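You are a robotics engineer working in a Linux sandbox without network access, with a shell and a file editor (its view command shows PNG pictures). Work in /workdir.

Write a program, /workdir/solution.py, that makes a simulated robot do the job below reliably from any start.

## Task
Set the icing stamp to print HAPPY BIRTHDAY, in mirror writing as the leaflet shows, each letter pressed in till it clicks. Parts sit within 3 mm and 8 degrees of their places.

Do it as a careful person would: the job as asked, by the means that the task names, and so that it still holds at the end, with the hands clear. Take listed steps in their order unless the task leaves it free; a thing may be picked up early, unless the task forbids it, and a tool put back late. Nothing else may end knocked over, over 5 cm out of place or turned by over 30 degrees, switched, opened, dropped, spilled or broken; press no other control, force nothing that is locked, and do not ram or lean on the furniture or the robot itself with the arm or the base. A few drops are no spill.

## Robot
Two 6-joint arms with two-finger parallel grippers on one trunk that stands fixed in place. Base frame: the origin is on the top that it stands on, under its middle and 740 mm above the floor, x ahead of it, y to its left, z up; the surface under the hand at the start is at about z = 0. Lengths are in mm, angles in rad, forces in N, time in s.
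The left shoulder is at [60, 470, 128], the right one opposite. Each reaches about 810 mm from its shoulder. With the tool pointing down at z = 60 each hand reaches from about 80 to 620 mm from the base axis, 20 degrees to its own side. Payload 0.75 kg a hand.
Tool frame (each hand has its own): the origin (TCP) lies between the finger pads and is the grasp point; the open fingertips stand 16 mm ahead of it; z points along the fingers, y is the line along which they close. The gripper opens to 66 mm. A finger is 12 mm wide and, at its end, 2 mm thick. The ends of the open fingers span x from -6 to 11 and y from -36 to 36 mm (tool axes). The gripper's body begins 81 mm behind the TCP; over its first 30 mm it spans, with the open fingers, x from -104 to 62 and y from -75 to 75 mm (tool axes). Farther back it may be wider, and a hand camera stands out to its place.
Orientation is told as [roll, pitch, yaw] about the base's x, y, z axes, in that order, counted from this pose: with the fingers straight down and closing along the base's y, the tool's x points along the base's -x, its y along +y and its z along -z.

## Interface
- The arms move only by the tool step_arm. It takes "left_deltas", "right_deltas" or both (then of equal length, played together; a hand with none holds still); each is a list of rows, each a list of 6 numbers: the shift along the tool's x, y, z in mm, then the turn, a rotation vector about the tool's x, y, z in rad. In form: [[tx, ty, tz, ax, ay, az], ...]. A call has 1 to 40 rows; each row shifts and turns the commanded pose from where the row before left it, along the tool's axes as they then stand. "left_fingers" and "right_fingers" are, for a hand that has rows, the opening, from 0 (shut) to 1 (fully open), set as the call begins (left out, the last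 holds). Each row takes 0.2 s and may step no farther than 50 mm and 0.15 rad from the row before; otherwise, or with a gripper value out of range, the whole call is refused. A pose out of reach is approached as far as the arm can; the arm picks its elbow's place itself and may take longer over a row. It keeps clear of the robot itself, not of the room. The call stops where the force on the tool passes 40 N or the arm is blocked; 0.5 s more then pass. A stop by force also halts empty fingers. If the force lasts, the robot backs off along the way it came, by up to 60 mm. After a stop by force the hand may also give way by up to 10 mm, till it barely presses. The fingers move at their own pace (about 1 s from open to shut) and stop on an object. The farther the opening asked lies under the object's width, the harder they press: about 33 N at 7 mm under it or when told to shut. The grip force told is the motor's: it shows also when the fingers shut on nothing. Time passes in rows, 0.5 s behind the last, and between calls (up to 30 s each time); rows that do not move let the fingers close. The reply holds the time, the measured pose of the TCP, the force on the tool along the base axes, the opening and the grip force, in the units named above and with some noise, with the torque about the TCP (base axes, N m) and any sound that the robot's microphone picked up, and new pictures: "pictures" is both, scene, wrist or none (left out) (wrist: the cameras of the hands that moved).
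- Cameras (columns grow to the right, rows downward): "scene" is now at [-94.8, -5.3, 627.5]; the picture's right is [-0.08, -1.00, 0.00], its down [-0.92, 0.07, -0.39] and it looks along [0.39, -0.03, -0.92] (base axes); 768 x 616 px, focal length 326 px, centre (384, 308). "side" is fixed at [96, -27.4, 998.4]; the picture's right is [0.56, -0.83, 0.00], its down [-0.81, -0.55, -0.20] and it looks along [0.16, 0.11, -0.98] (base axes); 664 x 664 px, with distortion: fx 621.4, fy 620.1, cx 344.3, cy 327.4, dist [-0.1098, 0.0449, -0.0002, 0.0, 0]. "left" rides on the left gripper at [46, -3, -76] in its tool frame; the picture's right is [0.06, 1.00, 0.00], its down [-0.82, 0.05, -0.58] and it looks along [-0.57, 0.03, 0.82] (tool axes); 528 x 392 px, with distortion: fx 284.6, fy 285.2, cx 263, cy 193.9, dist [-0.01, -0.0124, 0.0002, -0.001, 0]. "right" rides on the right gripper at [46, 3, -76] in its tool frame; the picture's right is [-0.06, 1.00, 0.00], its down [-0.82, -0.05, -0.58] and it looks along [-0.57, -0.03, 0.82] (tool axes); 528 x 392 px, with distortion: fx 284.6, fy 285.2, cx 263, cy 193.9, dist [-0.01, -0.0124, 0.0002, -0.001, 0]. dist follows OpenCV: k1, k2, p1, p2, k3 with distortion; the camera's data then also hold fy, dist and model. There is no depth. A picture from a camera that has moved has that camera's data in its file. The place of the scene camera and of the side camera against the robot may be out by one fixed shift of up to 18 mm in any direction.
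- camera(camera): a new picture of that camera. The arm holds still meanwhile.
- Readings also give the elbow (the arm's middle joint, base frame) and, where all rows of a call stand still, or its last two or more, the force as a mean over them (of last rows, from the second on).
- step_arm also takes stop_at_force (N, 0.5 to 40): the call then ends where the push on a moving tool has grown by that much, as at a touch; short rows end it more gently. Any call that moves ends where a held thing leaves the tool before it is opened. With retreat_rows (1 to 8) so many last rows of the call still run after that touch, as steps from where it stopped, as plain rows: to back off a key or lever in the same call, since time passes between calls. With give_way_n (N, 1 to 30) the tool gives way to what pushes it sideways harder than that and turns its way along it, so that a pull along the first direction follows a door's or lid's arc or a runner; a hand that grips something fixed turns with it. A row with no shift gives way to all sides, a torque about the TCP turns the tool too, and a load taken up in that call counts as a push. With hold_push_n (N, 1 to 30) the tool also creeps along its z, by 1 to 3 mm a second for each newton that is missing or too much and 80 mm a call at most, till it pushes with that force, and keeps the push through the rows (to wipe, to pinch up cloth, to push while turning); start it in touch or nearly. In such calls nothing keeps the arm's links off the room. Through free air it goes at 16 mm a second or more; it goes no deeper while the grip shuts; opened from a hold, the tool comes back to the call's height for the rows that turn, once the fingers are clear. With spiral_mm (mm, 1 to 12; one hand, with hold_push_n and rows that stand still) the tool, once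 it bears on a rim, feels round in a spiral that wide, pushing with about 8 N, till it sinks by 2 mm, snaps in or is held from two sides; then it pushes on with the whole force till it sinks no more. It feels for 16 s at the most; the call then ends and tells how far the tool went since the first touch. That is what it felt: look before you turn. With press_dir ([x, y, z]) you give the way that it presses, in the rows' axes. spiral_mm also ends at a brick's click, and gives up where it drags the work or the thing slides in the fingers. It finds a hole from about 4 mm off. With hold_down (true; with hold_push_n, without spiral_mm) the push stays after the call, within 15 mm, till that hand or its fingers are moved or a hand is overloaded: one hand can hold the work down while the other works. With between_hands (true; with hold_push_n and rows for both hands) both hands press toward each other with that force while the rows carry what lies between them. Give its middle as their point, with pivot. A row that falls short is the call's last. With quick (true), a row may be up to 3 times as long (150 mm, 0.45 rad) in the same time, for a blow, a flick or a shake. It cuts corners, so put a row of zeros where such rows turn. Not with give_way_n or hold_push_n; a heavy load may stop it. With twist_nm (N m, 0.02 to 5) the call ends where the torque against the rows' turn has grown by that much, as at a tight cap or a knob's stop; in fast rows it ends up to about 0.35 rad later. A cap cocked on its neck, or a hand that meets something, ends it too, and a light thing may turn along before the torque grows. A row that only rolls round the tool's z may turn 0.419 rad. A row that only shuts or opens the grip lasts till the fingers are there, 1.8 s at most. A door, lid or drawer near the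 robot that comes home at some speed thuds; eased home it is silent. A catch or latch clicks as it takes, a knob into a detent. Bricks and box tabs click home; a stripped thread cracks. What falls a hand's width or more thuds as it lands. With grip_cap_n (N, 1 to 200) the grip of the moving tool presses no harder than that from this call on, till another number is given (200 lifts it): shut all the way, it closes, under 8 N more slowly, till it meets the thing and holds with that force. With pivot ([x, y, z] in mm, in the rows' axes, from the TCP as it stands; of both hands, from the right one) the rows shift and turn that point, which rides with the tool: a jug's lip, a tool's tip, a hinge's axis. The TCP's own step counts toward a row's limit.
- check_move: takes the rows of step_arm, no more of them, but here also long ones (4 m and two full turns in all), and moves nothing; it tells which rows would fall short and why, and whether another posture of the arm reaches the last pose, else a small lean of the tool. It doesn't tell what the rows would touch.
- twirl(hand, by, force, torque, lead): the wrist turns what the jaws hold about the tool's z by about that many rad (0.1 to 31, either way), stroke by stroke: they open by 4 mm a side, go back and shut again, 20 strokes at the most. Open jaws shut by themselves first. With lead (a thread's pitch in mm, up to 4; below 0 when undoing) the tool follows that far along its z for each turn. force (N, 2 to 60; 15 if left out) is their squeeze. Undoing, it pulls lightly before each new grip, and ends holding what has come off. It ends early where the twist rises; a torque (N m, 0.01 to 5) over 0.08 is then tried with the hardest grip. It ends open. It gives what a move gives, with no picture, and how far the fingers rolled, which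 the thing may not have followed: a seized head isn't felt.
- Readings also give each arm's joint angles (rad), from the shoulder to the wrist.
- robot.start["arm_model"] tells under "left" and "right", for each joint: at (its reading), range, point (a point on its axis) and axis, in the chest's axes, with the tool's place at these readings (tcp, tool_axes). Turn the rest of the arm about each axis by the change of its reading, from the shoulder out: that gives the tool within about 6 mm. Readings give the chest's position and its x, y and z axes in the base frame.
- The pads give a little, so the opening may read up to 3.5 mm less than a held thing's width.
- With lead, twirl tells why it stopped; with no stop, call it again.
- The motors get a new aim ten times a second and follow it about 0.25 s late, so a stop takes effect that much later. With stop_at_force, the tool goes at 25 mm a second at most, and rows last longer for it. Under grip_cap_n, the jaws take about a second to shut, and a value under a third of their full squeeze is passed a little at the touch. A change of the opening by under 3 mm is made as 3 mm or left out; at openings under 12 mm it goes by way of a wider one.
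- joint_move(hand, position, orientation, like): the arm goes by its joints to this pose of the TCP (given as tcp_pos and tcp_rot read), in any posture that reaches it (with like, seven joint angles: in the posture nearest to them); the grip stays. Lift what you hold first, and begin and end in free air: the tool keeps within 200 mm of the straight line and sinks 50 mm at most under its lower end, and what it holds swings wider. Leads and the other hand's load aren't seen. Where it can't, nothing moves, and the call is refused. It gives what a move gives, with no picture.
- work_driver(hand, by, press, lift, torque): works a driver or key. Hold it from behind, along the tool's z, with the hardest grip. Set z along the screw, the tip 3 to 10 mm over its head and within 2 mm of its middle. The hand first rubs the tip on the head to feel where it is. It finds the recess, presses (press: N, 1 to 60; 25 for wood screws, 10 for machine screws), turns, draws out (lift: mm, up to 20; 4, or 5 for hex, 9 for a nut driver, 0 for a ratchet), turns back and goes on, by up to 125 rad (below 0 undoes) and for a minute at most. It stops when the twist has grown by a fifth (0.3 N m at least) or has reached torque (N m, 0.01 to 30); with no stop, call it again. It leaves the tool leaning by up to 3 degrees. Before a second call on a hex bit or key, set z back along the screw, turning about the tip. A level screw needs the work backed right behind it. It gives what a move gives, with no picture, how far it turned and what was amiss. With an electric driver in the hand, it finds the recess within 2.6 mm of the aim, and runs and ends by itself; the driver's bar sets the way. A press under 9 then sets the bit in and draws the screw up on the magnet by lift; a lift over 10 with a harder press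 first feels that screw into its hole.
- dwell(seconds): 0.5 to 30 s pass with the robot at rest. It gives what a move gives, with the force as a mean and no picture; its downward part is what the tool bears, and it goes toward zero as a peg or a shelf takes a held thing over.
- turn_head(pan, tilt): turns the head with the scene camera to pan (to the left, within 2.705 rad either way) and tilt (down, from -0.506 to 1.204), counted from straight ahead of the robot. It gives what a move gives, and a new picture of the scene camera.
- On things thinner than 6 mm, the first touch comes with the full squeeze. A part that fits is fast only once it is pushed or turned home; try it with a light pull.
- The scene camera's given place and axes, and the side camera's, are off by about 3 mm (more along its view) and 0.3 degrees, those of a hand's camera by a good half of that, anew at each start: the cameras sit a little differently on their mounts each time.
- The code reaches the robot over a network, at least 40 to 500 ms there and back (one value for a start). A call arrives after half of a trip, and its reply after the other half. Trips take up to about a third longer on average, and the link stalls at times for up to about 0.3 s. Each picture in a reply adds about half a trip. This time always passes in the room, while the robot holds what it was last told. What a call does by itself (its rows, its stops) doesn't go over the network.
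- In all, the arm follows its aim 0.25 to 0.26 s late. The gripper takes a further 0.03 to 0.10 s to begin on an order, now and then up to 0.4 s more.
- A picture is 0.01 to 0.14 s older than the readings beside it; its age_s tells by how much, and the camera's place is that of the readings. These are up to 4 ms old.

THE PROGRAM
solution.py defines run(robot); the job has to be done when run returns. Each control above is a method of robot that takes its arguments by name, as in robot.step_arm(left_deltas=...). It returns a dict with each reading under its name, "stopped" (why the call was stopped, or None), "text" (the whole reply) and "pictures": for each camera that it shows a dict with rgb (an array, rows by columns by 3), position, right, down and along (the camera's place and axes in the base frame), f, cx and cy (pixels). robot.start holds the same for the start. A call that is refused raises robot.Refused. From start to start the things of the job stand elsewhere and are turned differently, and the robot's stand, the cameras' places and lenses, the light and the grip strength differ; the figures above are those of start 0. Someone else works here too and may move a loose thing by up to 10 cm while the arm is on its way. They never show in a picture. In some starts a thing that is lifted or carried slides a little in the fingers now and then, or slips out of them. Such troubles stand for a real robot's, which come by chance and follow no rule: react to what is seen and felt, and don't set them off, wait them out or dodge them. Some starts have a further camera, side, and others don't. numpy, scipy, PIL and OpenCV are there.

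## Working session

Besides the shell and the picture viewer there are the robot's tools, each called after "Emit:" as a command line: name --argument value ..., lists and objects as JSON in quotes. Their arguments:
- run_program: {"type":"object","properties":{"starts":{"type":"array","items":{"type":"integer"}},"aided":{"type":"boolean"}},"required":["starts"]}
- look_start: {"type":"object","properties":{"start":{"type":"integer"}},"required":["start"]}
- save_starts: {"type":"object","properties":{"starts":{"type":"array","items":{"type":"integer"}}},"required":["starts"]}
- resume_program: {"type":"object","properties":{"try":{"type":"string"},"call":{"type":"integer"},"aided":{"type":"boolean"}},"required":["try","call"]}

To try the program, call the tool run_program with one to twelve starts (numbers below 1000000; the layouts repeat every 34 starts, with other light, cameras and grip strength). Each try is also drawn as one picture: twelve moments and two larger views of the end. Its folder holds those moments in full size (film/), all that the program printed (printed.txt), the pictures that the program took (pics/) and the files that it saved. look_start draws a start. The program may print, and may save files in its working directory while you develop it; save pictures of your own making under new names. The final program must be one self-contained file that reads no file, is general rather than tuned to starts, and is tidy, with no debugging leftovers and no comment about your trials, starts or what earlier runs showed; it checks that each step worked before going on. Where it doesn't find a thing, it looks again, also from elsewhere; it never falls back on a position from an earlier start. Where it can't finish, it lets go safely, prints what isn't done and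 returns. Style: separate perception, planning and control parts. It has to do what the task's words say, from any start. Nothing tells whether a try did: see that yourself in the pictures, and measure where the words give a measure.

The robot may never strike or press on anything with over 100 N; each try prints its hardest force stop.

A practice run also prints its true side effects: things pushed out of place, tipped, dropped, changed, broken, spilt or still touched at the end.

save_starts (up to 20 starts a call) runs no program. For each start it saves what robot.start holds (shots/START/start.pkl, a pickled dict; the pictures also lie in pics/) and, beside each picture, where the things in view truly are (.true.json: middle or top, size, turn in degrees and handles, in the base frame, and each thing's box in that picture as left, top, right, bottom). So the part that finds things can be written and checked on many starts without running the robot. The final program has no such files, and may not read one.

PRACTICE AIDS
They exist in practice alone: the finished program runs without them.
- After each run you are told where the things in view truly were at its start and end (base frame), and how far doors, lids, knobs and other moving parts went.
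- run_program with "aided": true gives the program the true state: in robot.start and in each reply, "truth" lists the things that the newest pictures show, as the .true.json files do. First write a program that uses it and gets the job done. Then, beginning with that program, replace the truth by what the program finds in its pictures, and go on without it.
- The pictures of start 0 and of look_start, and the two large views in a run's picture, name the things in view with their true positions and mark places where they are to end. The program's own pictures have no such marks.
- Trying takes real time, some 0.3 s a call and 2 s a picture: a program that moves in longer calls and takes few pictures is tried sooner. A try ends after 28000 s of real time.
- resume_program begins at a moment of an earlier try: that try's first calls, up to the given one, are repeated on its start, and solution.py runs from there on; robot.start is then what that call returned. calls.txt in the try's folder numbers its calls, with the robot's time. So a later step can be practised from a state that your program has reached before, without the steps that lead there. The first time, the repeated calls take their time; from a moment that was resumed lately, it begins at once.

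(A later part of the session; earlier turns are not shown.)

Emit:
run_program --starts '[1044,1045,1046,1047,1048,1049,1050,1051,1052,1053]'

```text
start 1044: the program ran to its end; ended at 1573 s after 928 calls; force stops 0; side effects: none; picture: runs/031_start1044/film.png
truly, at the start (base frame, mm): icing stamp middle [299.0, 191.0, 17.0], turned -168.0 degrees; h-letter tile middle [452.0, 186.0, 8.0], turned -29.0 degrees; a-letter tile middle [219.0, 344.0, 8.0], turned 99.0 degrees; p-letter tile middle [130.0, -114.0, 8.0], turned 45.0 degrees; p-letter tile middle [296.0, 52.0, 8.0], turned 82.0 degrees; y-letter tile middle [227.0, 40.0, 8.0], turned -83.0 degrees; b-letter tile middle [450.0, 88.0, 8.0], turned -82.0 degrees; i-letter tile middle [266.0, 292.0, 8.0], turned -147.0 degrees; r-letter tile middle [83.0, 335.0, 8.0], turned -92.0 degrees; t-letter tile middle [48.0, 272.0, 8.0], turned 138.0 degrees; h-letter tile middle [166.0, 42.0, 8.0], turned -49.0 degrees; d-letter tile middle [380.0, 293.0, 8.0], turned 22.0 degrees; a-letter tile middle [374.0, 88.0, 8.0], turned -68.0 degrees; y-letter tile middle [340.0, 10.0, 8.0], turned -109.0 degrees; l-letter tile middle [354.0, -54.0, 11.0], turned -97.0 degrees; v-letter tile middle [227.0, 0.0, 11.0], turned 93.0 degrees
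truly, at the end (base frame, mm): icing stamp middle [296.0, 193.0, 17.0], turned -169.0 degrees; h-letter tile middle [256.0, 160.0, 37.0], turned -169.0 degrees; a-letter tile middle [348.0, 228.0, 37.0], turned -169.0 degrees; p-letter tile middle [323.0, 174.0, 37.0], turned -169.0 degrees; p-letter tile middle [301.0, 169.0, 37.0], turned -169.0 degrees; y-letter tile middle [370.0, 232.0, 37.0], turned -169.0 degrees; b-letter tile middle [212.0, 201.0, 37.0], turned -169.0 degrees; i-letter tile middle [235.0, 205.0, 37.0], turned -169.0 degrees; r-letter tile middle [258.0, 210.0, 37.0], turned -169.0 degrees; t-letter tile middle [280.0, 214.0, 37.0], turned -169.0 degrees; h-letter tile middle [303.0, 219.0, 37.0], turned -168.0 degrees; d-letter tile middle [325.0, 223.0, 37.0], turned -169.0 degrees; a-letter tile middle [278.0, 165.0, 37.0], turned -169.0 degrees; y-letter tile middle [346.0, 179.0, 37.0], turned -169.0 degrees; roller handle middle [335.0, -460.0, 103.0], turned -90.0 degrees; e-letter tile middle [288.0, 354.0, 11.0], turned 85.0 degrees
Setback: a tile is not where it was.
Setback: no tile is to be made out at [261.  71.].
Done: every letter of HAPPY BIRTHDAY has clicked into its socket.

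start 1045: the program ran to its end; ended at 1782 s after 1025 calls; force stops 0; side effects: none; picture: runs/031_start1045/film.png
truly, at the start (base frame, mm): icing stamp middle [323.0, 165.0, 17.0], turned -90.0 degrees; h-letter tile middle [400.0, -26.0, 8.0], turned -52.0 degrees; a-letter tile middle [204.0, 389.0, 8.0], turned -85.0 degrees; p-letter tile middle [121.0, 44.0, 8.0], turned 176.0 degrees; p-letter tile middle [414.0, 275.0, 8.0], turned 44.0 degrees; y-letter tile middle [269.0, -78.0, 8.0], turned -180.0 degrees; b-letter tile middle [135.0, 108.0, 8.0], turned 42.0 degrees; i-letter tile middle [108.0, -23.0, 8.0], turned 54.0 degrees; r-letter tile middle [230.0, 292.0, 8.0], turned -166.0 degrees; t-letter tile middle [448.0, 92.0, 8.0], turned 67.0 degrees; h-letter tile middle [140.0, -120.0, 8.0], turned 71.0 degrees; d-letter tile middle [247.0, 400.0, 8.0], turned -60.0 degrees; a-letter tile middle [206.0, 195.0, 8.0], turned -45.0 degrees; y-letter tile middle [308.0, 21.0, 8.0], turned -77.0 degrees; roller handle middle [335.0, -460.0, 103.0], turned -90.0 degrees; leaflet middle [589.0, -460.0, 133.0], turned -90.0 degrees
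truly, at the end (base frame, mm): icing stamp middle [311.0, 232.0, 17.0], turned -90.0 degrees; h-letter tile middle [335.0, 186.0, 37.0], turned -90.0 degrees; a-letter tile middle [287.0, 289.0, 37.0], turned -89.0 degrees; p-letter tile middle [335.0, 255.0, 37.0], turned -90.0 degrees; p-letter tile middle [335.0, 232.0, 37.0], turned -90.0 degrees; y-letter tile middle [287.0, 312.0, 37.0], turned -90.0 degrees; b-letter tile middle [287.0, 151.0, 37.0], turned -90.0 degrees; i-letter tile middle [287.0, 174.0, 37.0], turned -90.0 degrees; r-letter tile middle [287.0, 197.0, 37.0], turned -90.0 degrees; t-letter tile middle [287.0, 220.0, 37.0], turned -90.0 degrees; h-letter tile middle [287.0, 243.0, 37.0], turned 90.0 degrees; d-letter tile middle [287.0, 266.0, 37.0], turned -90.0 degrees; a-letter tile middle [335.0, 209.0, 37.0], turned -90.0 degrees; y-letter tile middle [335.0, 278.0, 37.0], turned -90.0 degrees; roller handle middle [335.0, -460.0, 103.0], turned -90.0 degrees; e-letter tile middle [288.0, 354.0, 11.0], turned 85.0 degrees
Setback: the stamp is not where it was.
Done: every letter of HAPPY BIRTHDAY has clicked into its socket.

start 1046: the program ran to its end; ended at 1547 s after 876 calls; force stops 0; side effects: none; picture: runs/031_start1046/film.png
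truly, at the start (base frame, mm): icing stamp middle [391.0, 120.0, 17.0], turned -107.0 degrees; h-letter tile middle [106.0, 314.0, 8.0], turned 5.0 degrees; a-letter tile middle [268.0, 430.0, 8.0], turned -10.0 degrees; p-letter tile middle [496.0, 250.0, 8.0], turned -161.0 degrees; p-letter tile middle [483.0, 385.0, 8.0], turned 114.0 degrees; y-letter tile middle [215.0, -27.0, 8.0], turned -19.0 degrees; b-letter tile middle [459.0, -41.0, 8.0], turned -157.0 degrees; i-letter tile middle [271.0, 155.0, 8.0], turned 170.0 degrees; r-letter tile middle [492.0, 461.0, 8.0], turned -137.0 degrees; t-letter tile middle [213.0, 163.0, 8.0], turned 9.0 degrees; h-letter tile middle [441.0, -104.0, 8.0], turned 127.0 degrees; d-letter tile middle [345.0, 299.0, 8.0], turned 93.0 degrees; a-letter tile middle [249.0, 91.0, 8.0], turned 13.0 degrees; y-letter tile middle [310.0, -72.0, 8.0], turned 134.0 degrees; v-letter tile middle [277.0, 0.0, 11.0], turned 93.0 degrees; l-letter tile middle [404.0, -54.0, 11.0], turned -97.0 degrees
truly, at the end (base frame, mm): icing stamp middle [390.0, 125.0, 17.0], turned -104.0 degrees; h-letter tile middle [369.0, 142.0, 37.0], turned -106.0 degrees; a-letter tile middle [380.0, 186.0, 37.0], turned -104.0 degrees; p-letter tile middle [413.0, 119.0, 37.0], turned -105.0 degrees; p-letter tile middle [419.0, 141.0, 37.0], turned -105.0 degrees; y-letter tile middle [386.0, 209.0, 37.0], turned -106.0 degrees; b-letter tile middle [347.0, 52.0, 37.0], turned -105.0 degrees; i-letter tile middle [353.0, 75.0, 37.0], turned -105.0 degrees; r-letter tile middle [358.0, 97.0, 37.0], turned -105.0 degrees; t-letter tile middle [364.0, 119.0, 37.0], turned -104.0 degrees; h-letter tile middle [402.0, 74.0, 37.0], turned -105.0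 degrees; d-letter tile middle [375.0, 164.0, 37.0], turned -104.0 degrees; a-letter tile middle [408.0, 97.0, 37.0], turned -105.0 degrees; y-letter tile middle [424.0, 164.0, 37.0], turned -105.0 degrees; roller handle middle [385.0, -460.0, 103.0], turned -90.0 degrees; e-letter tile middle [338.0, 354.0, 11.0], turned 85.0 degrees
Done: every letter of HAPPY BIRTHDAY has clicked into its socket.

start 1047: the program ran to its end; ended at 1677 s after 937 calls; force stops 0; side effects: none; picture: runs/031_start1047/film.png
truly, at the start (base frame, mm): icing stamp middle [313.0, 168.0, 17.0], turned 29.0 degrees; h-letter tile middle [459.0, 341.0, 8.0], turned 169.0 degrees; a-letter tile middle [384.0, 349.0, 8.0], turned -85.0 degrees; p-letter tile middle [476.0, 4.0, 8.0], turned 142.0 degrees; p-letter tile middle [304.0, 302.0, 8.0], turned 29.0 degrees; y-letter tile middle [418.0, -147.0, 8.0], turned -53.0 degrees; b-letter tile middle [458.0, -57.0, 8.0], turned 15.0 degrees; i-letter tile middle [197.0, -119.0, 8.0], turned -113.0 degrees; r-letter tile middle [326.0, 3.0, 8.0], turned 45.0 degrees; t-letter tile middle [396.0, 398.0, 8.0], turned -105.0 degrees; h-letter tile middle [476.0, 76.0, 8.0], turned -150.0 degrees; d-letter tile middle [478.0, 477.0, 8.0], turned 51.0 degrees; a-letter tile middle [207.0, 311.0, 8.0], turned -97.0 degrees; y-letter tile middle [507.0, 151.0, 8.0], turned -18.0 degrees; roller handle middle [385.0, -460.0, 103.0], turned -90.0 degrees; zigzag ring middle [356.0, -588.0, 5.0], turned 90.0 degrees
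truly, at the end (base frame, mm): icing stamp middle [310.0, 169.0, 17.0], turned 29.0 degrees; h-letter tile middle [312.0, 143.0, 37.0], turned 30.0 degrees; a-letter tile middle [272.0, 120.0, 37.0], turned 30.0 degrees; p-letter tile middle [279.0, 179.0, 37.0], turned 29.0 degrees; p-letter tile middle [299.0, 190.0, 37.0], turned 29.0 degrees; y-letter tile middle [252.0, 109.0, 37.0], turned 29.0 degrees; b-letter tile middle [392.0, 188.0, 37.0], turned 30.0 degrees; i-letter tile middle [372.0, 177.0, 37.0], turned 30.0 degrees; r-letter tile middle [352.0, 165.0, 37.0], turned 29.0 degrees; t-letter tile middle [332.0, 154.0, 37.0], turned 30.0 degrees; h-letter tile middle [339.0, 213.0, 37.0], turned 29.0 degrees; d-letter tile middle [292.0, 131.0, 37.0], turned 30.0 degrees; a-letter tile middle [319.0, 202.0, 37.0], turned 30.0 degrees; y-letter tile middle [259.0, 168.0, 37.0], turned 29.0 degrees; roller handle middle [385.0, -460.0, 103.0], turned -90.0 degrees; e-letter tile middle [338.0, 354.0, 11.0], turned 85.0 degrees
Setback: a tile is not where it was.
Setback: no tile is to be made out at [326.  -3.].
Done: every letter of HAPPY BIRTHDAY has clicked into its socket.

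start 1048: the program ran to its end; ended at 1432 s after 886 calls; force stops 0; side effects: none; picture: runs/031_start1048/film.png
truly, at the start (base frame, mm): icing stamp middle [343.0, 163.0, 17.0], turned -87.0 degrees; h-letter tile middle [351.0, 361.0, 8.0], turned -26.0 degrees; a-letter tile middle [152.0, 301.0, 8.0], turned 35.0 degrees; p-letter tile middle [412.0, 342.0, 8.0], turned 140.0 degrees; p-letter tile middle [155.0, -32.0, 8.0], turned 50.0 degrees; y-letter tile middle [418.0, -149.0, 8.0], turned 83.0 degrees; b-letter tile middle [240.0, 262.0, 8.0], turned 0.0 degrees; i-letter tile middle [420.0, 19.0, 8.0], turned 7.0 degrees; r-letter tile middle [286.0, 312.0, 8.0], turned 129.0 degrees; t-letter tile middle [423.0, 267.0, 8.0], turned 18.0 degrees; h-letter tile middle [257.0, 51.0, 8.0], turned 15.0 degrees; d-letter tile middle [174.0, 194.0, 8.0], turned 145.0 degrees; a-letter tile middle [163.0, 127.0, 8.0], turned -132.0 degrees; y-letter tile middle [407.0, -83.0, 8.0], turned -13.0 degrees; roller handle middle [335.0, -460.0, 103.0], turned -90.0 degrees; leaflet middle [589.0, -460.0, 133.0], turned -90.0 degrees
truly, at the end (base frame, mm): icing stamp middle [341.0, 166.0, 17.0], turned -88.0 degrees; h-letter tile middle [316.0, 177.0, 37.0], turned -88.0 degrees; a-letter tile middle [315.0, 223.0, 37.0], turned -89.0 degrees; p-letter tile middle [365.0, 167.0, 37.0], turned -89.0 degrees; p-letter tile middle [364.0, 190.0, 37.0], turned -89.0 degrees; y-letter tile middle [314.0, 246.0, 37.0], turned -88.0 degrees; b-letter tile middle [319.0, 85.0, 37.0], turned -89.0 degrees; i-letter tile middle [318.0, 108.0, 37.0], turned -89.0 degrees; r-letter tile middle [318.0, 131.0, 37.0], turned -88.0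 degrees; t-letter tile middle [317.0, 154.0, 37.0], turned -89.0 degrees; h-letter tile middle [366.0, 121.0, 37.0], turned -89.0 degrees; d-letter tile middle [316.0, 200.0, 37.0], turned -88.0 degrees; a-letter tile middle [365.0, 144.0, 37.0], turned -88.0 degrees; y-letter tile middle [363.0, 213.0, 37.0], turned -87.0 degrees; roller handle middle [335.0, -460.0, 103.0], turned -90.0 degrees; e-letter tile middle [288.0, 354.0, 11.0], turned 85.0 degrees
Done: every letter of HAPPY BIRTHDAY has clicked into its socket.

start 1049: the program ran to its end; ended at 1319 s after 909 calls; force stops 0; side effects: none; picture: runs/031_start1049/film.png
truly, at the start (base frame, mm): icing stamp middle [231.0, 137.0, 17.0], turned 8.0 degrees; h-letter tile middle [441.0, 238.0, 8.0], turned 30.0 degrees; a-letter tile middle [359.0, 454.0, 8.0], turned -83.0 degrees; p-letter tile middle [396.0, 32.0, 8.0], turned -164.0 degrees; p-letter tile middle [386.0, 140.0, 8.0], turned 86.0 degrees; y-letter tile middle [433.0, -148.0, 8.0], turned -56.0 degrees; b-letter tile middle [197.0, -41.0, 8.0], turned 168.0 degrees; i-letter tile middle [329.0, 249.0, 8.0], turned 135.0 degrees; r-letter tile middle [422.0, 370.0, 8.0], turned -154.0 degrees; t-letter tile middle [349.0, 388.0, 8.0], turned -99.0 degrees; h-letter tile middle [380.0, 277.0, 8.0], turned 103.0 degrees; d-letter tile middle [192.0, 288.0, 8.0], turned -90.0 degrees; a-letter tile middle [376.0, 222.0, 8.0], turned -138.0 degrees; y-letter tile middle [70.0, 136.0, 8.0], turned -155.0 degrees; roller handle middle [335.0, -460.0, 103.0], turned -90.0 degrees; leaflet middle [589.0, -460.0, 133.0], turned -90.0 degrees
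truly, at the end (base frame, mm): icing stamp middle [229.0, 139.0, 17.0], turned 9.0 degrees; h-letter tile middle [221.0, 113.0, 37.0], turned 8.0 degrees; a-letter tile middle [176.0, 106.0, 37.0], turned 8.0 degrees; p-letter tile middle [225.0, 162.0, 37.0], turned 8.0 degrees; p-letter tile middle [202.0, 159.0, 37.0], turned 9.0 degrees; y-letter tile middle [153.0, 103.0, 37.0], turned 9.0 degrees; b-letter tile middle [312.0, 127.0, 37.0], turned 9.0 degrees; i-letter tile middle [289.0, 124.0, 37.0], turned 9.0 degrees; r-letter tile middle [266.0, 120.0, 37.0], turned 9.0 degrees; t-letter tile middle [244.0, 117.0, 37.0], turned 9.0 degrees; h-letter tile middle [271.0, 169.0, 37.0], turned 9.0 degrees; d-letter tile middle [198.0, 110.0, 37.0], turned 9.0 degrees; a-letter tile middle [248.0, 166.0, 37.0], turned 8.0 degrees; y-letter tile middle [180.0, 156.0, 37.0], turned 9.0 degrees; roller handle middle [335.0, -460.0, 103.0], turned -90.0 degrees; e-letter tile middle [288.0, 354.0, 11.0], turned 85.0 degrees
Setback: no tile is to be made out at [357. 137.].
Done: every letter of HAPPY BIRTHDAY has clicked into its socket.

start 1050: the program ran to its end; ended at 1386 s after 882 calls; force stops 0; side effects: none; picture: runs/031_start1050/film.png
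truly, at the start (base frame, mm): icing stamp middle [300.0, 162.0, 17.0], turned -89.0 degrees; h-letter tile middle [249.0, 400.0, 8.0], turned 176.0 degrees; a-letter tile middle [432.0, -4.0, 8.0], turned -110.0 degrees; p-letter tile middle [438.0, -142.0, 8.0], turned -179.0 degrees; p-letter tile middle [419.0, 326.0, 8.0], turned 140.0 degrees; y-letter tile middle [201.0, 125.0, 8.0], turned 90.0 degrees; b-letter tile middle [419.0, -85.0, 8.0], turned -146.0 degrees; i-letter tile middle [111.0, -23.0, 8.0], turned -120.0 degrees; r-letter tile middle [123.0, 342.0, 8.0], turned -98.0 degrees; t-letter tile middle [137.0, 150.0, 8.0], turned 62.0 degrees; h-letter tile middle [271.0, 301.0, 8.0], turned 138.0 degrees; d-letter tile middle [197.0, 418.0, 8.0], turned 134.0 degrees; a-letter tile middle [244.0, 351.0, 8.0], turned -31.0 degrees; y-letter tile middle [404.0, 189.0, 8.0], turned 144.0 degrees; v-letter tile middle [227.0, 0.0, 11.0], turned 93.0 degrees; l-letter tile middle [354.0, -54.0, 11.0], turned -97.0 degrees
truly, at the end (base frame, mm): icing stamp middle [300.0, 165.0, 17.0], turned -90.0 degrees; h-letter tile middle [276.0, 177.0, 37.0], turned -90.0 degrees; a-letter tile middle [277.0, 223.0, 37.0], turned -90.0 degrees; p-letter tile middle [324.0, 188.0, 37.0], turned -89.0 degrees; p-letter tile middle [324.0, 165.0, 37.0], turned -89.0 degrees; y-letter tile middle [324.0, 211.0, 37.0], turned -90.0 degrees; b-letter tile middle [275.0, 85.0, 37.0], turned -90.0 degrees; i-letter tile middle [276.0, 108.0, 37.0], turned -90.0 degrees; r-letter tile middle [276.0, 131.0, 37.0], turned -90.0 degrees; t-letter tile middle [276.0, 154.0, 37.0], turned -90.0 degrees; h-letter tile middle [324.0, 119.0, 37.0], turned -89.0 degrees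; d-letter tile middle [276.0, 200.0, 37.0], turned -90.0 degrees; a-letter tile middle [324.0, 142.0, 37.0], turned -90.0 degrees; y-letter tile middle [277.0, 246.0, 37.0], turned -89.0 degrees; roller handle middle [335.0, -460.0, 103.0], turned -90.0 degrees; e-letter tile middle [288.0, 354.0, 11.0], turned 85.0 degrees
Setback: no tile is to be made out at [369. 177.].
Done: every letter of HAPPY BIRTHDAY has clicked into its socket.

start 1051: the program ran to its end; ended at 1395 s after 916 calls; force stops 0; side effects: none; picture: runs/031_start1051/film.png
truly, at the start (base frame, mm): icing stamp middle [304.0, 154.0, 17.0], turned -96.0 degrees; h-letter tile middle [429.0, 115.0, 8.0], turned -147.0 degrees; a-letter tile middle [420.0, 488.0, 8.0], turned -123.0 degrees; p-letter tile middle [151.0, 72.0, 8.0], turned -177.0 degrees; p-letter tile middle [184.0, 181.0, 8.0], turned -138.0 degrees; y-letter tile middle [400.0, -13.0, 8.0], turned -43.0 degrees; b-letter tile middle [389.0, 36.0, 8.0], turned -80.0 degrees; i-letter tile middle [269.0, 4.0, 8.0], turned 20.0 degrees; r-letter tile middle [351.0, 298.0, 8.0], turned -110.0 degrees; t-letter tile middle [119.0, 206.0, 8.0], turned -55.0 degrees; h-letter tile middle [94.0, -116.0, 8.0], turned 116.0 degrees; d-letter tile middle [356.0, 446.0, 8.0], turned -65.0 degrees; a-letter tile middle [132.0, 282.0, 8.0], turned 64.0 degrees; y-letter tile middle [227.0, -56.0, 8.0], turned 172.0 degrees; roller handle middle [335.0, -460.0, 103.0], turned -90.0 degrees; leaflet middle [589.0, -460.0, 133.0], turned -90.0 degrees
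truly, at the end (base frame, mm): icing stamp middle [303.0, 155.0, 17.0], turned -96.0 degrees; h-letter tile middle [323.0, 107.0, 37.0], turned -96.0 degrees; a-letter tile middle [285.0, 214.0, 37.0], turned -95.0 degrees; p-letter tile middle [330.0, 175.0, 37.0], turned -95.0 degrees; p-letter tile middle [327.0, 153.0, 37.0], turned -96.0 degrees; y-letter tile middle [332.0, 198.0, 37.0], turned -97.0 degrees; b-letter tile middle [272.0, 77.0, 37.0], turned -96.0 degrees; i-letter tile middle [274.0, 100.0, 37.0], turned -96.0 degrees; r-letter tile middle [276.0, 123.0, 37.0], turned -96.0 degrees; t-letter tile middle [278.0, 146.0, 37.0], turned -95.0 degrees; h-letter tile middle [281.0, 169.0, 37.0], turned -96.0 degrees; d-letter tile middle [283.0, 192.0, 37.0], turned -95.0 degrees; a-letter tile middle [325.0, 130.0, 37.0], turned -96.0 degrees; y-letter tile middle [287.0, 237.0, 37.0], turned -96.0 degrees; roller handle middle [335.0, -460.0, 103.0], turned -90.0 degrees; e-letter tile middle [288.0, 354.0, 11.0], turned 85.0 degrees
Done: every letter of HAPPY BIRTHDAY has clicked into its socket.

start 1052: the program ran to its end; ended at 1662 s after 920 calls; force stops 0; side effects: none; picture: runs/031_start1052/film.png
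truly, at the start (base frame, mm): icing stamp middle [315.0, 150.0, 17.0], turned -90.0 degrees; h-letter tile middle [210.0, 219.0, 8.0], turned 131.0 degrees; a-letter tile middle [123.0, 113.0, 8.0], turned 34.0 degrees; p-letter tile middle [174.0, -142.0, 8.0], turned -137.0 degrees; p-letter tile middle [490.0, 432.0, 8.0], turned 97.0 degrees; y-letter tile middle [314.0, 12.0, 8.0], turned -155.0 degrees; b-letter tile middle [410.0, 125.0, 8.0], turned -139.0 degrees; i-letter tile middle [225.0, 311.0, 8.0], turned 136.0 degrees; r-letter tile middle [370.0, 370.0, 8.0], turned 30.0 degrees; t-letter tile middle [404.0, 36.0, 8.0], turned -129.0 degrees; h-letter tile middle [260.0, -111.0, 8.0], turned 94.0 degrees; d-letter tile middle [112.0, 324.0, 8.0], turned 21.0 degrees; a-letter tile middle [228.0, 419.0, 8.0], turned -51.0 degrees; y-letter tile middle [440.0, 218.0, 8.0], turned -14.0 degrees; v-letter tile middle [227.0, 0.0, 11.0], turned 93.0 degrees; l-letter tile middle [354.0, -54.0, 11.0], turned -97.0 degrees
truly, at the end (base frame, mm): icing stamp middle [314.0, 152.0, 17.0], turned -90.0 degrees; h-letter tile middle [338.0, 106.0, 37.0], turned -90.0 degrees; a-letter tile middle [338.0, 129.0, 37.0], turned -90.0 degrees; p-letter tile middle [338.0, 152.0, 37.0], turned -91.0 degrees; p-letter tile middle [338.0, 175.0, 37.0], turned -91.0 degrees; y-letter tile middle [339.0, 198.0, 37.0], turned -91.0 degrees; b-letter tile middle [290.0, 71.0, 37.0], turned -91.0 degrees; i-letter tile middle [290.0, 94.0, 37.0], turned -90.0 degrees; r-letter tile middle [290.0, 117.0, 37.0], turned -90.0 degrees; t-letter tile middle [290.0, 140.0, 37.0], turned -91.0 degrees; h-letter tile middle [290.0, 163.0, 37.0], turned -90.0 degrees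; d-letter tile middle [291.0, 186.0, 37.0], turned -89.0 degrees; a-letter tile middle [291.0, 209.0, 37.0], turned -91.0 degrees; y-letter tile middle [291.0, 232.0, 37.0], turned -91.0 degrees; roller handle middle [335.0, -460.0, 103.0], turned -90.0 degrees; e-letter tile middle [288.0, 354.0, 11.0], turned 85.0 degrees
Setback: no tile is to be made out at [384. 124.].
Setback: no tile is to be made out at [414. 127.].
Done: every letter of HAPPY BIRTHDAY has clicked into its socket.

start 1053: the program ran to its end; ended at 1420 s after 968 calls; force stops 0; side effects: none; picture: runs/031_start1053/film.png
truly, at the start (base frame, mm): icing stamp middle [397.0, 220.0, 17.0], turned 10.0 degrees; h-letter tile middle [247.0, 252.0, 8.0], turned -64.0 degrees; a-letter tile middle [317.0, 91.0, 8.0], turned 140.0 degrees; p-letter tile middle [268.0, -33.0, 8.0], turned -101.0 degrees; p-letter tile middle [268.0, 359.0, 8.0], turned 104.0 degrees; y-letter tile middle [167.0, 288.0, 8.0], turned 122.0 degrees; b-letter tile middle [447.0, 76.0, 8.0], turned -55.0 degrees; i-letter tile middle [251.0, 147.0, 8.0], turned -25.0 degrees; r-letter tile middle [322.0, 351.0, 8.0], turned -90.0 degrees; t-letter tile middle [435.0, 387.0, 8.0], turned 31.0 degrees; h-letter tile middle [507.0, 48.0, 8.0], turned -155.0 degrees; d-letter tile middle [361.0, 483.0, 8.0], turned -1.0 degrees; a-letter tile middle [323.0, -45.0, 8.0], turned 45.0 degrees; y-letter tile middle [407.0, 33.0, 8.0], turned -170.0 degrees; v-letter tile middle [277.0, 50.0, 11.0], turned 93.0 degrees; l-letter tile middle [404.0, -4.0, 11.0], turned -97.0 degrees
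truly, at the end (base frame, mm): icing stamp middle [395.0, 220.0, 17.0], turned 10.0 degrees; h-letter tile middle [436.0, 251.0, 37.0], turned 11.0 degrees; a-letter tile middle [413.0, 247.0, 37.0], turned 10.0 degrees; p-letter tile middle [368.0, 239.0, 37.0], turned 11.0 degrees; p-letter tile middle [391.0, 243.0, 37.0], turned 11.0 degrees; y-letter tile middle [320.0, 182.0, 37.0], turned 10.0 degrees; b-letter tile middle [478.0, 210.0, 37.0], turned 11.0 degrees; i-letter tile middle [456.0, 206.0, 37.0], turned 11.0 degrees; r-letter tile middle [433.0, 202.0, 37.0], turned 10.0 degrees; t-letter tile middle [410.0, 198.0, 37.0], turned 11.0 degrees; h-letter tile middle [388.0, 194.0, 37.0], turned 11.0 degrees; d-letter tile middle [365.0, 190.0, 37.0], turned 10.0 degrees; a-letter tile middle [342.0, 186.0, 37.0], turned 10.0 degrees; y-letter tile middle [345.0, 235.0, 37.0], turned 10.0 degrees; roller handle middle [385.0, -410.0, 103.0], turned -90.0 degrees; e-letter tile middle [338.0, 404.0, 11.0], turned 85.0 degrees
Setback: no tile is to be made out at [528. 269.].
Setback: no tile is to be made out at [325.  86.].
Done: every letter of HAPPY BIRTHDAY has clicked into its socket.
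```

View /workdir/runs/030_start1043/film.png

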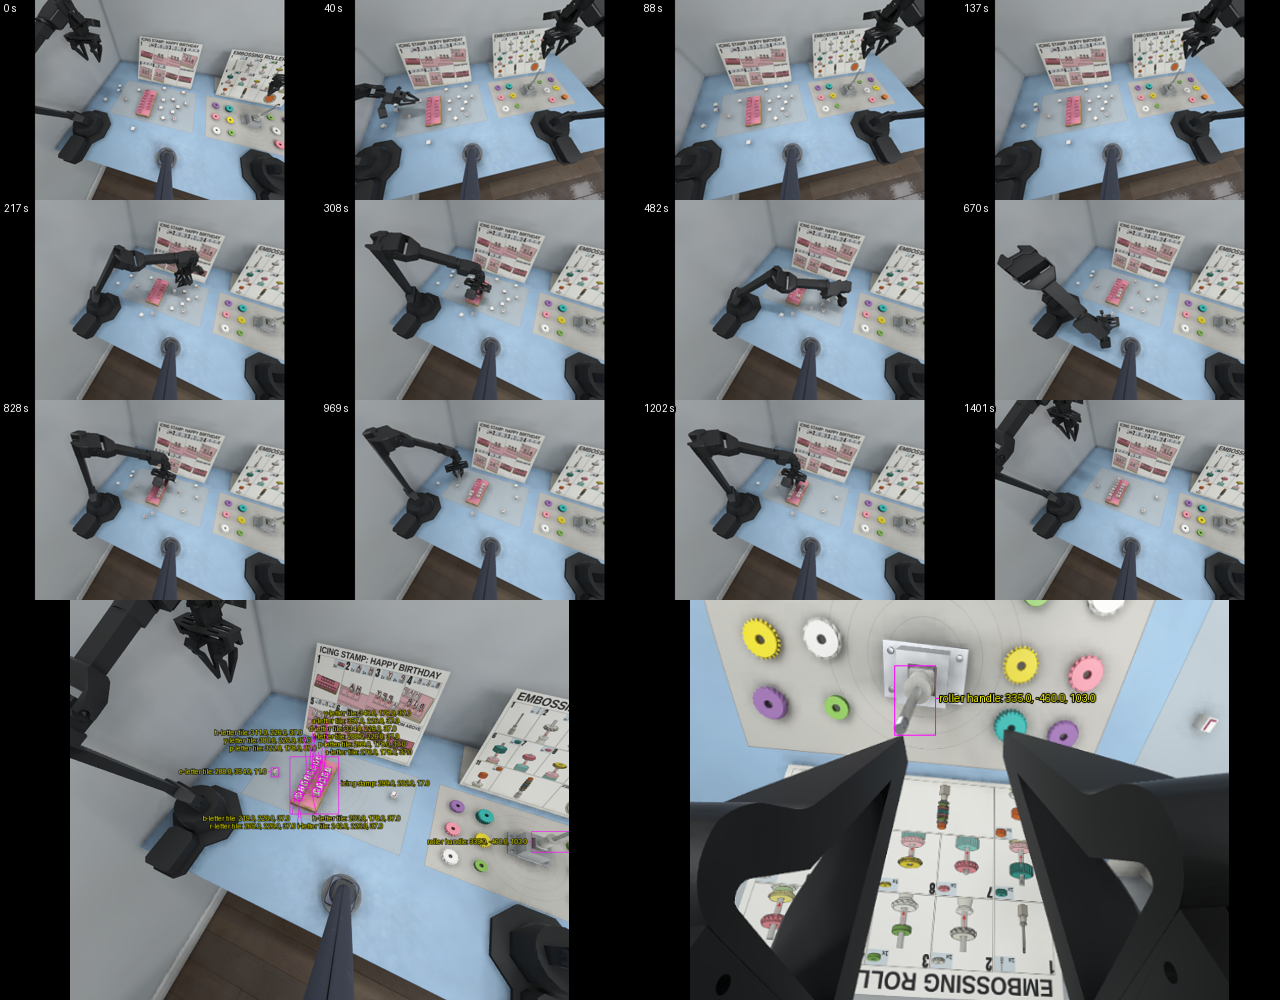

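```bash
cd /workdir; ls runs/030_start1043; ls runs/030_start1043/film; ls runs/030_start1043/pics | tail -8; grep -n -i "socket\|pitch" solution.py | head -30
```

```text
calls.txt
film
film.png
pics
printed.txt
solution.py
00_0s.png
01_40s.png
02_88s.png
03_137s.png
04_217s.png
05_308s.png
06_482s.png
07_670s.png
08_828s.png
09_969s.png
10_1202s.png
11_1401s.png
967_left.json
967_left.png
974_left.json
974_left.png
976_left.json
976_left.png
988_left.json
988_left.png
4:into their sockets in the order of the leaflet. The file has four parts:
92:SOCKETS = np.array([[((len(word) - 1) / 2 - i) * 23.0, y] for word, y in ROWS for i in range(len(word))])
138:    """Closed-form kinematics of one arm: waist, shoulder, elbow, forearm roll, wrist pitch, wrist roll."""
212:def socket_pose(index, lift=0.0):
213:    """The pose of a tile in its socket, or `lift` higher, in the stamp's frame."""
214:    return frame(origin=(*SOCKETS[index], FLOOR + TILE_HALF[2] + lift))
532:    """The edges of the plate, the seated tiles and the empty sockets that the camera can see."""
534:    seats = [socket_pose(index) for index in seated]
536:    for index in set(range(len(SOCKETS))) - set(seated):
537:        mouth = np.c_[SOCKETS[index] + MOUTH * ROUND_A_BOX, [RIM] * 5]
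542:    covers = [(np.r_[centre - MOUTH - WALL, FLOOR], np.r_[centre + MOUTH + WALL, RIM - 0.1]) for centre in SOCKETS]
565:    for (margin, value), centre in product(((1.5, 1), (-0.5, -1), (-3.5, 0)), SOCKETS):
568:        tile = apply(socket_pose(index), corners(TILE_HALF * [-1, -1, -0.3], TILE_HALF))
782:    seats = [stamp @ socket_pose(index) for index in seated]
871:    pitch = 6 if abs(unit(apply(inverse(start), view.pose[:3, 3]))[0]) > 0.3 else 1
872:    spread = [1.5 * DEG, pitch * DEG, 1.5 * DEG, 3, 0.5, 2]
1167:            solids += [Solid(self.stamp @ socket_pose(index), TILE_HALF + LETTER_HEIGHT * Z) for index in self.seated]
1174:        known += [apply(self.stamp @ socket_pose(index), corners(*tile_box(3))) for index in self.seated]
1347:        """Holds on an upright tile with which the left hand fits over a socket; a lowered camera sees least."""
1351:            tool = self.workplace.stamp @ socket_pose(index, 12) @ hold
1358:        """The grip with which a tile goes straight into its socket, or None."""
1362:        seat = self.workplace.stamp @ socket_pose(index)
1413:        """The next move that brings a tile nearer to standing ready for its socket (if known), or None."""
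1903:        """A tile that stands ready for a socket and the grip for it, or None if no tile is left to try."""
1930:    def sight_socket(self, arm, hold, index):
1941:        """Brings the held tile just over its socket; returns its hold and the tool's pose once it is seated."""
1943:            hold, stamp = self.sight_socket(arm, hold, index)
1946:            goal = stamp @ socket_pose(index, lift) @ hold
1950:        return hold, stamp @ socket_pose(index) @ hold
1968:        arm.go(workplace.stamp @ socket_pose(index, self.DEPTH + 26) @ hold, workplace.room(tile))
```

```bash
cd /workdir; sed -n 1,135p solution.py
```

```text
"""Sets an icing stamp to print HAPPY BIRTHDAY.

Loose letter tiles are found in the pictures, stood upright, read, and pressed
into their sockets in the order of the leaflet. The file has four parts:
geometry and models, perception, planning, control.
"""
import re
from contextlib import suppress
from dataclasses import dataclass, field
from functools import cached_property
from itertools import islice, product

import cv2
import numpy as np
from scipy.optimize import least_squares
from scipy.spatial.transform import Rotation

# =============================================================================
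# Geometry and models (mm, rad; a pose is a 4 x 4 matrix)
# =============================================================================
X, Y, Z = np.eye(3)
DEG = np.pi / 180


def frame(rotation=np.eye(3), origin=(0, 0, 0)):
    pose = np.eye(4)
    pose[:3, :3], pose[:3, 3] = rotation, origin
    return pose


def inverse(pose):
    return frame(pose[:3, :3].T, -pose[:3, 3] @ pose[:3, :3])


def apply(pose, points):
    return np.asarray(points) @ pose[:3, :3].T + pose[:3, 3]


def shifted(pose, shift):
    return frame(pose[:3, :3], pose[:3, 3] + shift)


def rot_x(angle):
    c, s = np.cos(angle), np.sin(angle)
    return np.array([[1, 0, 0], [0, c, -s], [0, s, c]])


def rot_y(angle):
    c, s = np.cos(angle), np.sin(angle)
    return np.array([[c, 0, s], [0, 1, 0], [-s, 0, c]])


def rot_z(angle):
    c, s = np.cos(angle), np.sin(angle)
    return np.array([[c, -s, 0], [s, c, 0], [0, 0, 1]])


def from_rotvec(vector):
    return cv2.Rodrigues(np.array(vector, float))[0]


def to_rotvec(rotation):
    return Rotation.from_matrix(rotation).as_rotvec()


def difference(pose, reference):
    """Turn and shift that take `reference` to `pose`, along the outer axes."""
    return np.r_[to_rotvec(pose[:3, :3] @ reference[:3, :3].T), pose[:3, 3] - reference[:3, 3]]


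def distance(a, b):
    return float(np.linalg.norm(a[:3, 3] - b[:3, 3]))


def unlikeness(a, b):
    """One measure for the shift and the turn between two tool poses."""
    return float(np.linalg.norm(difference(a, b) * [150, 150, 150, 1, 1, 1]))


def heading(vector):
    return float(np.arctan2(vector[1], vector[0]))


def unit(vectors):
    return vectors / (np.linalg.norm(vectors, axis=-1, keepdims=True) + 1e-9)


# The stamp's frame lies on the table under its middle, y toward the short row.
# Seen from above, the text runs from +x to -x: mirror writing.
ROWS = (("HAPPY", 24.0), ("BIRTHDAY", -24.0))
TEXT = "".join(word for word, _ in ROWS)
SOCKETS = np.array([[((len(word) - 1) / 2 - i) * 23.0, y] for word, y in ROWS for i in range(len(word))])
MOUTH = np.array([9.4, 11.4])
RIM = 33.0
FLOOR = 26.0
STAMP_HALF = np.array([102.0, 46.0])
PLATE_HALF = np.array([98.0, 42.0])
PLATE_THICKNESS = 2.0
WALL = 2.0

# A tile's frame lies in the middle of its body, the letter on +z, its head toward +y.
TILE_HALF = np.array([8.0, 10.0, 10.0])
TILE_ROUND = 0.35
LETTER_HALF = np.array([6.3, 8.6])
LETTER_HEIGHT = 2.4
STROKE_RADIUS = 1.25
BOWL = [(-3.8, 7.3), (0.5, 7.3), (3.5, 6.1), (5, 3.1), (3.5, 0.1), (0.5, -1.1), (-3.8, -1.1)]
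STEM = [(-3.8, -7.3), (-3.8, 7.3)]
FONT = {
    "A": [[(-5.2, -7.3), (0, 7.3), (5.2, -7.3)], [(-3.4, -2.5), (3.4, -2.5)]],
    "B": [STEM, [(-3.8, 7.3), (1, 7.3), (3.4, 6.3), (4.3, 3.8), (3.4, 1.3), (1, 0.3), (-3.8, 0.3)],
          [(1, 0.3), (4, -0.9), (5, -3.5), (4, -6.2), (1, -7.3), (-3.8, -7.3)]],
    "D": [STEM, [(-3.8, 7.3), (-0.2, 7.3), (3.2, 5.8), (5, 1.8), (5, -1.8), (3.2, -5.8), (-0.2, -7.3), (-3.8, -7.3)]],
    "E": [[(4.5, 7.3), (-3.8, 7.3), (-3.8, -7.3), (4.5, -7.3)], [(-3.8, 0), (3, 0)]],
    "H": [[(-4.4, -7.3), (-4.4, 7.3)], [(4.4, -7.3), (4.4, 7.3)], [(-4.4, 0), (4.4, 0)]],
    "I": [[(0, -7.3), (0, 7.3)], [(-2.6, 7.3), (2.6, 7.3)], [(-2.6, -7.3), (2.6, -7.3)]],
    "L": [[(-3.8, 7.3), (-3.8, -7.3), (4.5, -7.3)]],
    "P": [STEM, BOWL],
    "R": [STEM, BOWL, [(0.3, -1.1), (5, -7.3)]],
    "T": [[(0, -7.3), (0, 7.3)], [(-5.2, 7.3), (5.2, 7.3)]],
    "V": [[(-5.2, 7.3), (0, -7.3), (5.2, 7.3)]],
    "Y": [[(-5.2, 7.3), (0, 0), (5.2, 7.3)], [(0, 0), (0, -7.3)]],
}
REVERSIBLE = "HI"
HALF_TURN = frame(rot_z(np.pi))

# A leaflet's frame lies on the table in the middle of its foot; it leans back toward +x.
LEAFLET_HALF_WIDTH, LEAFLET_LENGTH, LEAFLET_LEAN = 211.2, 301.6, 30 * DEG

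# Tool frame: the middle of the fingers' ends, and the outline of an open finger.
TIP = np.array([4.0, 0.0, 16.0])
FULL_OPENING, USUAL_OPENING = 66.0, 34.0
FINGER_OUTLINE = np.array([[12.1, 40.3, 0], [9.1, 32.9, 16], [-1.1, 32.8, 16], [-8.2, 35.0, 0]])
TOOL_DOWN = np.diag([-1.0, 1.0, -1.0])
```

```bash
cd /workdir; grep -n "^def \|^class \|^    def " solution.py | cut -c1-110 | awk '{printf "%s | ", $0} NR%3==0{print ""}' | sed 's/    def /./g; s/def //g' | cut -c1-260; ls src; cat runs/031_start1045/printed.txt; ls runs/031_start1045/pics | tail -6
```

```text
25:frame(rotation=np.eye(3), origin=(0, 0, 0)): | 31:inverse(pose): | 35:apply(pose, points): | 
39:shifted(pose, shift): | 43:rot_x(angle): | 48:rot_y(angle): | 
53:rot_z(angle): | 58:from_rotvec(vector): | 62:to_rotvec(rotation): | 
66:difference(pose, reference): | 71:distance(a, b): | 75:unlikeness(a, b): | 
80:heading(vector): | 84:unit(vectors): | 137:class Linkage: | 
148:.__init__(self, side): | 151:.chain(self, angles): | 160:.tool(self, angles): | 
163:.crank(self, angles): | 167:.wrist_from_shoulder(self, pose): | 170:.solve(self, pose): | 
183:.reaches(self, pose, slack=0.0): | 190:.jacobian(self, angles, point): | 195:.give(self, angles, point, force): | 
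199:.sag(self, angles): | 205:.drawn_in(self, pose): | 212:socket_pose(index, lift=0.0): | 
217:corners(low, high): | 221:tile_box(margin=0.0): | 226:leaflet_corners(margin=0.0): | 
231:rest_height(rotation): | 236:levelled(pose, level=0.0): | 244:laid_flat(pose): | 
248:is_upright(pose): | 252:hand_points(opening): | 270:sample(image, pixels): | 
278:blur(image, sigma): | 282:disc(size): | 286:ring(radius): | 
291:ground_grid(xs, ys, z): | 297:stated_camera_pose(picture): | 302:class View: | 
305:.__init__(self, picture, pose): | 312:.project(self, points): | 322:.rays(self, pixels): | 
327:.on_level(self, pixels, z): | 331:.without(self, *things): | 340:.scale_at(self, point): | 
344:.shows(self, points): | 349:.white(self): | 353:.redness(self): | 
357:.lit(self): | 361:.clear(self): | 365:.pink(self): | 
371:.pale(self): | 375:.tones(self): | 383:class Edges: | 
389:.kept(self, which): | 392:.shifted(self, shift): | 397:class Fit: | 
404:.share(self): | 411:slope(profiles): | 415:any_step(view, pixels): | 
420:step_to_bright(view, pixels): | 424:step_to_rim(view, pixels): | 430:step_from_pink(view, pixels): | 
435:edge_pixels(view, pose, edges): | 442:snap(view, pose, edges, radius): | 457:fit_pose(view, start, model, spread, radii, axes=np.eye(3)): | 
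483:line_edges(lines, count, response, inset=0.14): | 491:best_shift(view, pose, groups, reach): | 507:slid(view, pose, shift): | 
515:find_mount(pictures, stated): | 531:stamp_edges(view, stamp, seated): | 552:stamp_pattern(yaw, seated, eye): | 
557:.paint(image, points, value): | 574:search_stamp(view, centre, yaws, reach, seated, rises=(0,)): | 593:fit_stamp(view, guess, spread, radii, seated): | 
603:find_stamp(view, seated): | 623:fit_stamp_roughly_seen(view, expected): | 631:fit_stamp_nearby(view, expected, seated): | 
640:leaflet_edges(margin=0.0, count=20): | 645:find_leaflet(view, y_range, rise): | 663:tile_likeness(colours): | 
671:find_tile_spots(view): | 697:tile_edges(view, pose, count=7): | 718:hits_box(eye, rays, low, high): | 
725:letter_evidence(view, poses): | 744:likeliest_poses(view, poses, reach, count): | 754:find_resting_tile(view, near): | 
756:.merit(fit): | 768:confirmed_spot(view, spot): | 777:find_fallen_tile(views, stamp, seated): | 
779:.merit(pose): | 787:poses_hiding_pink(view, stamp, seats): | 803:paleness(view, pose): | 
809:tile_contrast(view, pose): | 813:fit_tile(view, guess, spread, reach): | 828:letter_sides(pose): | 
833:glyph(letter, xs, ys): | 844:read_letter(view, pose): | 861:fit_held_tile(view, guess, letter, axes): | 
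877:shows_other_letter(view, pose, letter): | 884:class Calibration: | 889:.__init__(self, linkage, stated_mount, shots=()): | 
895:.tool(self, angles): | 898:.view(self, picture, angles): | 901:.sight(self, stamp): | 
911:.misses(self, offsets, stamp): | 919:solve_calibrations(calibrations, stamp): | 921:.placed(change): | 
924:.residuals(unknown): | 945:class Solid: | 952:pillar(x, y, radius, height): | 
956:leaflet_solid(pose, margin): | 962:bench_solids(neighbour, margin): | 978:class Room: | 
981:.__init__(self, solids): | 987:.distances(self, points): | 995:hand_at(tip, yaw, tilt=0.0): | 
1001:backed(pose, length): | 1006:line(start, end, shift=30.0, turn=0.1): | 1014:class Planner: | 
1021:.__init__(self, linkage): | 1026:.link_clearance(self, pose, room, slack=0.0): | 1036:.clearance(self, pose, opening, room, laden=False, slack=0.0): | 
1049:.raised(self, pose, height): | 1052:.swing(self, start, end): | 1068:.routes(self, start, goal, opening, room, laden): | 
1074:.hops(self, start, goal, opening, room, laden): | 1093:.swings(self, start, end): | 1106:class Tile: | 
1120:.forget(self): | 1123:.put(self, pose): | 1126:.as_before(self, pose): | 
1130:.in_turn(self, options): | 1136:.rise(self): | 1141:.solid(self): | 
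1148:class Workplace: | 1158:.furniture(self): | 1163:.room(self, without=None): | 
1170:.note_tiles(self, view, close=False): | 1185:.suspect_stamp(self): | 1190:.is_new(self, spot): | 
1193:.has_twin(self, tile): | 1197:.candidate(self, letter): | 1208:class Grip: | 
1216:.is_square(self): | 1219:.fits(self, width): | 1226:class Move: | 
1232:grip_width(hold): | 1236:hold_toward(pose, toward, tilt, rise=0.0): | 1240:facings(pose): | 
1245:class Tactics: | 1257:.__init__(self, planners, workplace, can_reach): | 1261:.stamp_viewpoints(self, side, count): | 
1286:.viewpoints(self, spot, used=(), level=0.0, away=58.0, lean=-8 * DEG): | 1299:.sweep(self): | 1307:.spare(self, side, tool, opening, room): | 
1316:.grips(self, side, pose, holds, room): | 1329:.turning_holds(self, pose): | 1334:.shifting_holds(self, tile): | 
1340:.skew_holds(self, tile): | 1346:.setting_holds(self, index): | 1357:.setting_grip(self, tile, index): | 
1369:.free_spots(self, tile, room): | 1380:.prospect(self, pose, room, index): | 1392:.placing(self, tile, grip, turn, index): | 
1412:.move(self, tile, index=None): | 1431:class Setback(Exception): | 1435:class NoPath(Setback): | 
1439:rows_through(poses): | 1445:class Softness: | 1456:.__init__(self, linkage): | 
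1462:.doubt_command(self, tremors): | 1465:.terms(self, angles, ways): | 1469:.lead(self, angles, ways=0): | 
1472:.learn(self, angles, command, ways): | 1487:class Arm: | 1491:.__init__(self, robot, side): | 
1505:.read(self, reply): | 1516:.laden(self): | 1520:.pose(self): | 
1523:.look(self): | 1528:.send(self, commands, **options): | 1549:.aim(self, pose): | 
1553:.holding(self, angles): | 1557:.commands_for(self, path): | 1560:.travel(self, path): | 
1569:.fine_aim(self, goal): | 1577:.advance(self, goal, boost=0.0): | 1588:.settle(self, goal, shift=1.0, turn=DEG, tries=6): | 
1601:.press(self, point, force): | 1611:.rise(self, height): | 1614:.set_fingers(self, opening): | 
1619:.first_shortfall(self, path): | 1629:.way_to(self, goal, room, onward=()): | 1640:.go(self, goal, room): | 
1650:.withdraw(self, room): | 1660:class Job: | 1667:.__init__(self, robot): | 
1680:.park(self, side): | 1685:.use(self, side): | 1691:.can_reach(self, side, pose, room, play): | 
1697:.look_from(self, viewpoints): | 1707:.glances(self, gazes): | 1715:.overview(self): | 
1728:.find_neighbour(self): | 1735:.study_stamp(self, side, count): | 1745:.prepare(self): | 
1767:.same_place(stamp, other, play): | 1771:.survey(self): | 1778:.search(self): | 
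1796:.looks_at(self, tile, **stance): | 1805:.inspect_stamp(self, tile): | 1817:.inspect(self, tile): | 
1844:.read(tile, view, pose): | 1852:.take(self, tile, grip): | 1876:.put_down(self, place): | 
1892:.carry(self, tile, move): | 1902:.fetch(self, index): | 1923:.sight_stamp(self, view): | 
1930:.sight_socket(self, arm, hold, index): | 1940:.line_up(self, arm, hold, index): | 1952:.push_home(self, arm, hold, seat): | 
1965:.insert(self, tile, grip, index): | 1985:.set_letter(self, index): | 1994:.let_go(self): | 
2009:.recover(self): | 2019:.carry_on(self): | 2028:.attempt(self, step, *arguments): | 
2037:.work(self): | 2047:.report(self): | 2055:run(robot): | 
a_head.py
b_percep.py
c_calib.py
d_plan.py
f_arm.py
g_job.py
Setback: the stamp is not where it was.
Done: every letter of HAPPY BIRTHDAY has clicked into its socket.
988_left.json
988_left.png
995_left.json
995_left.png
997_left.json
997_left.png
```

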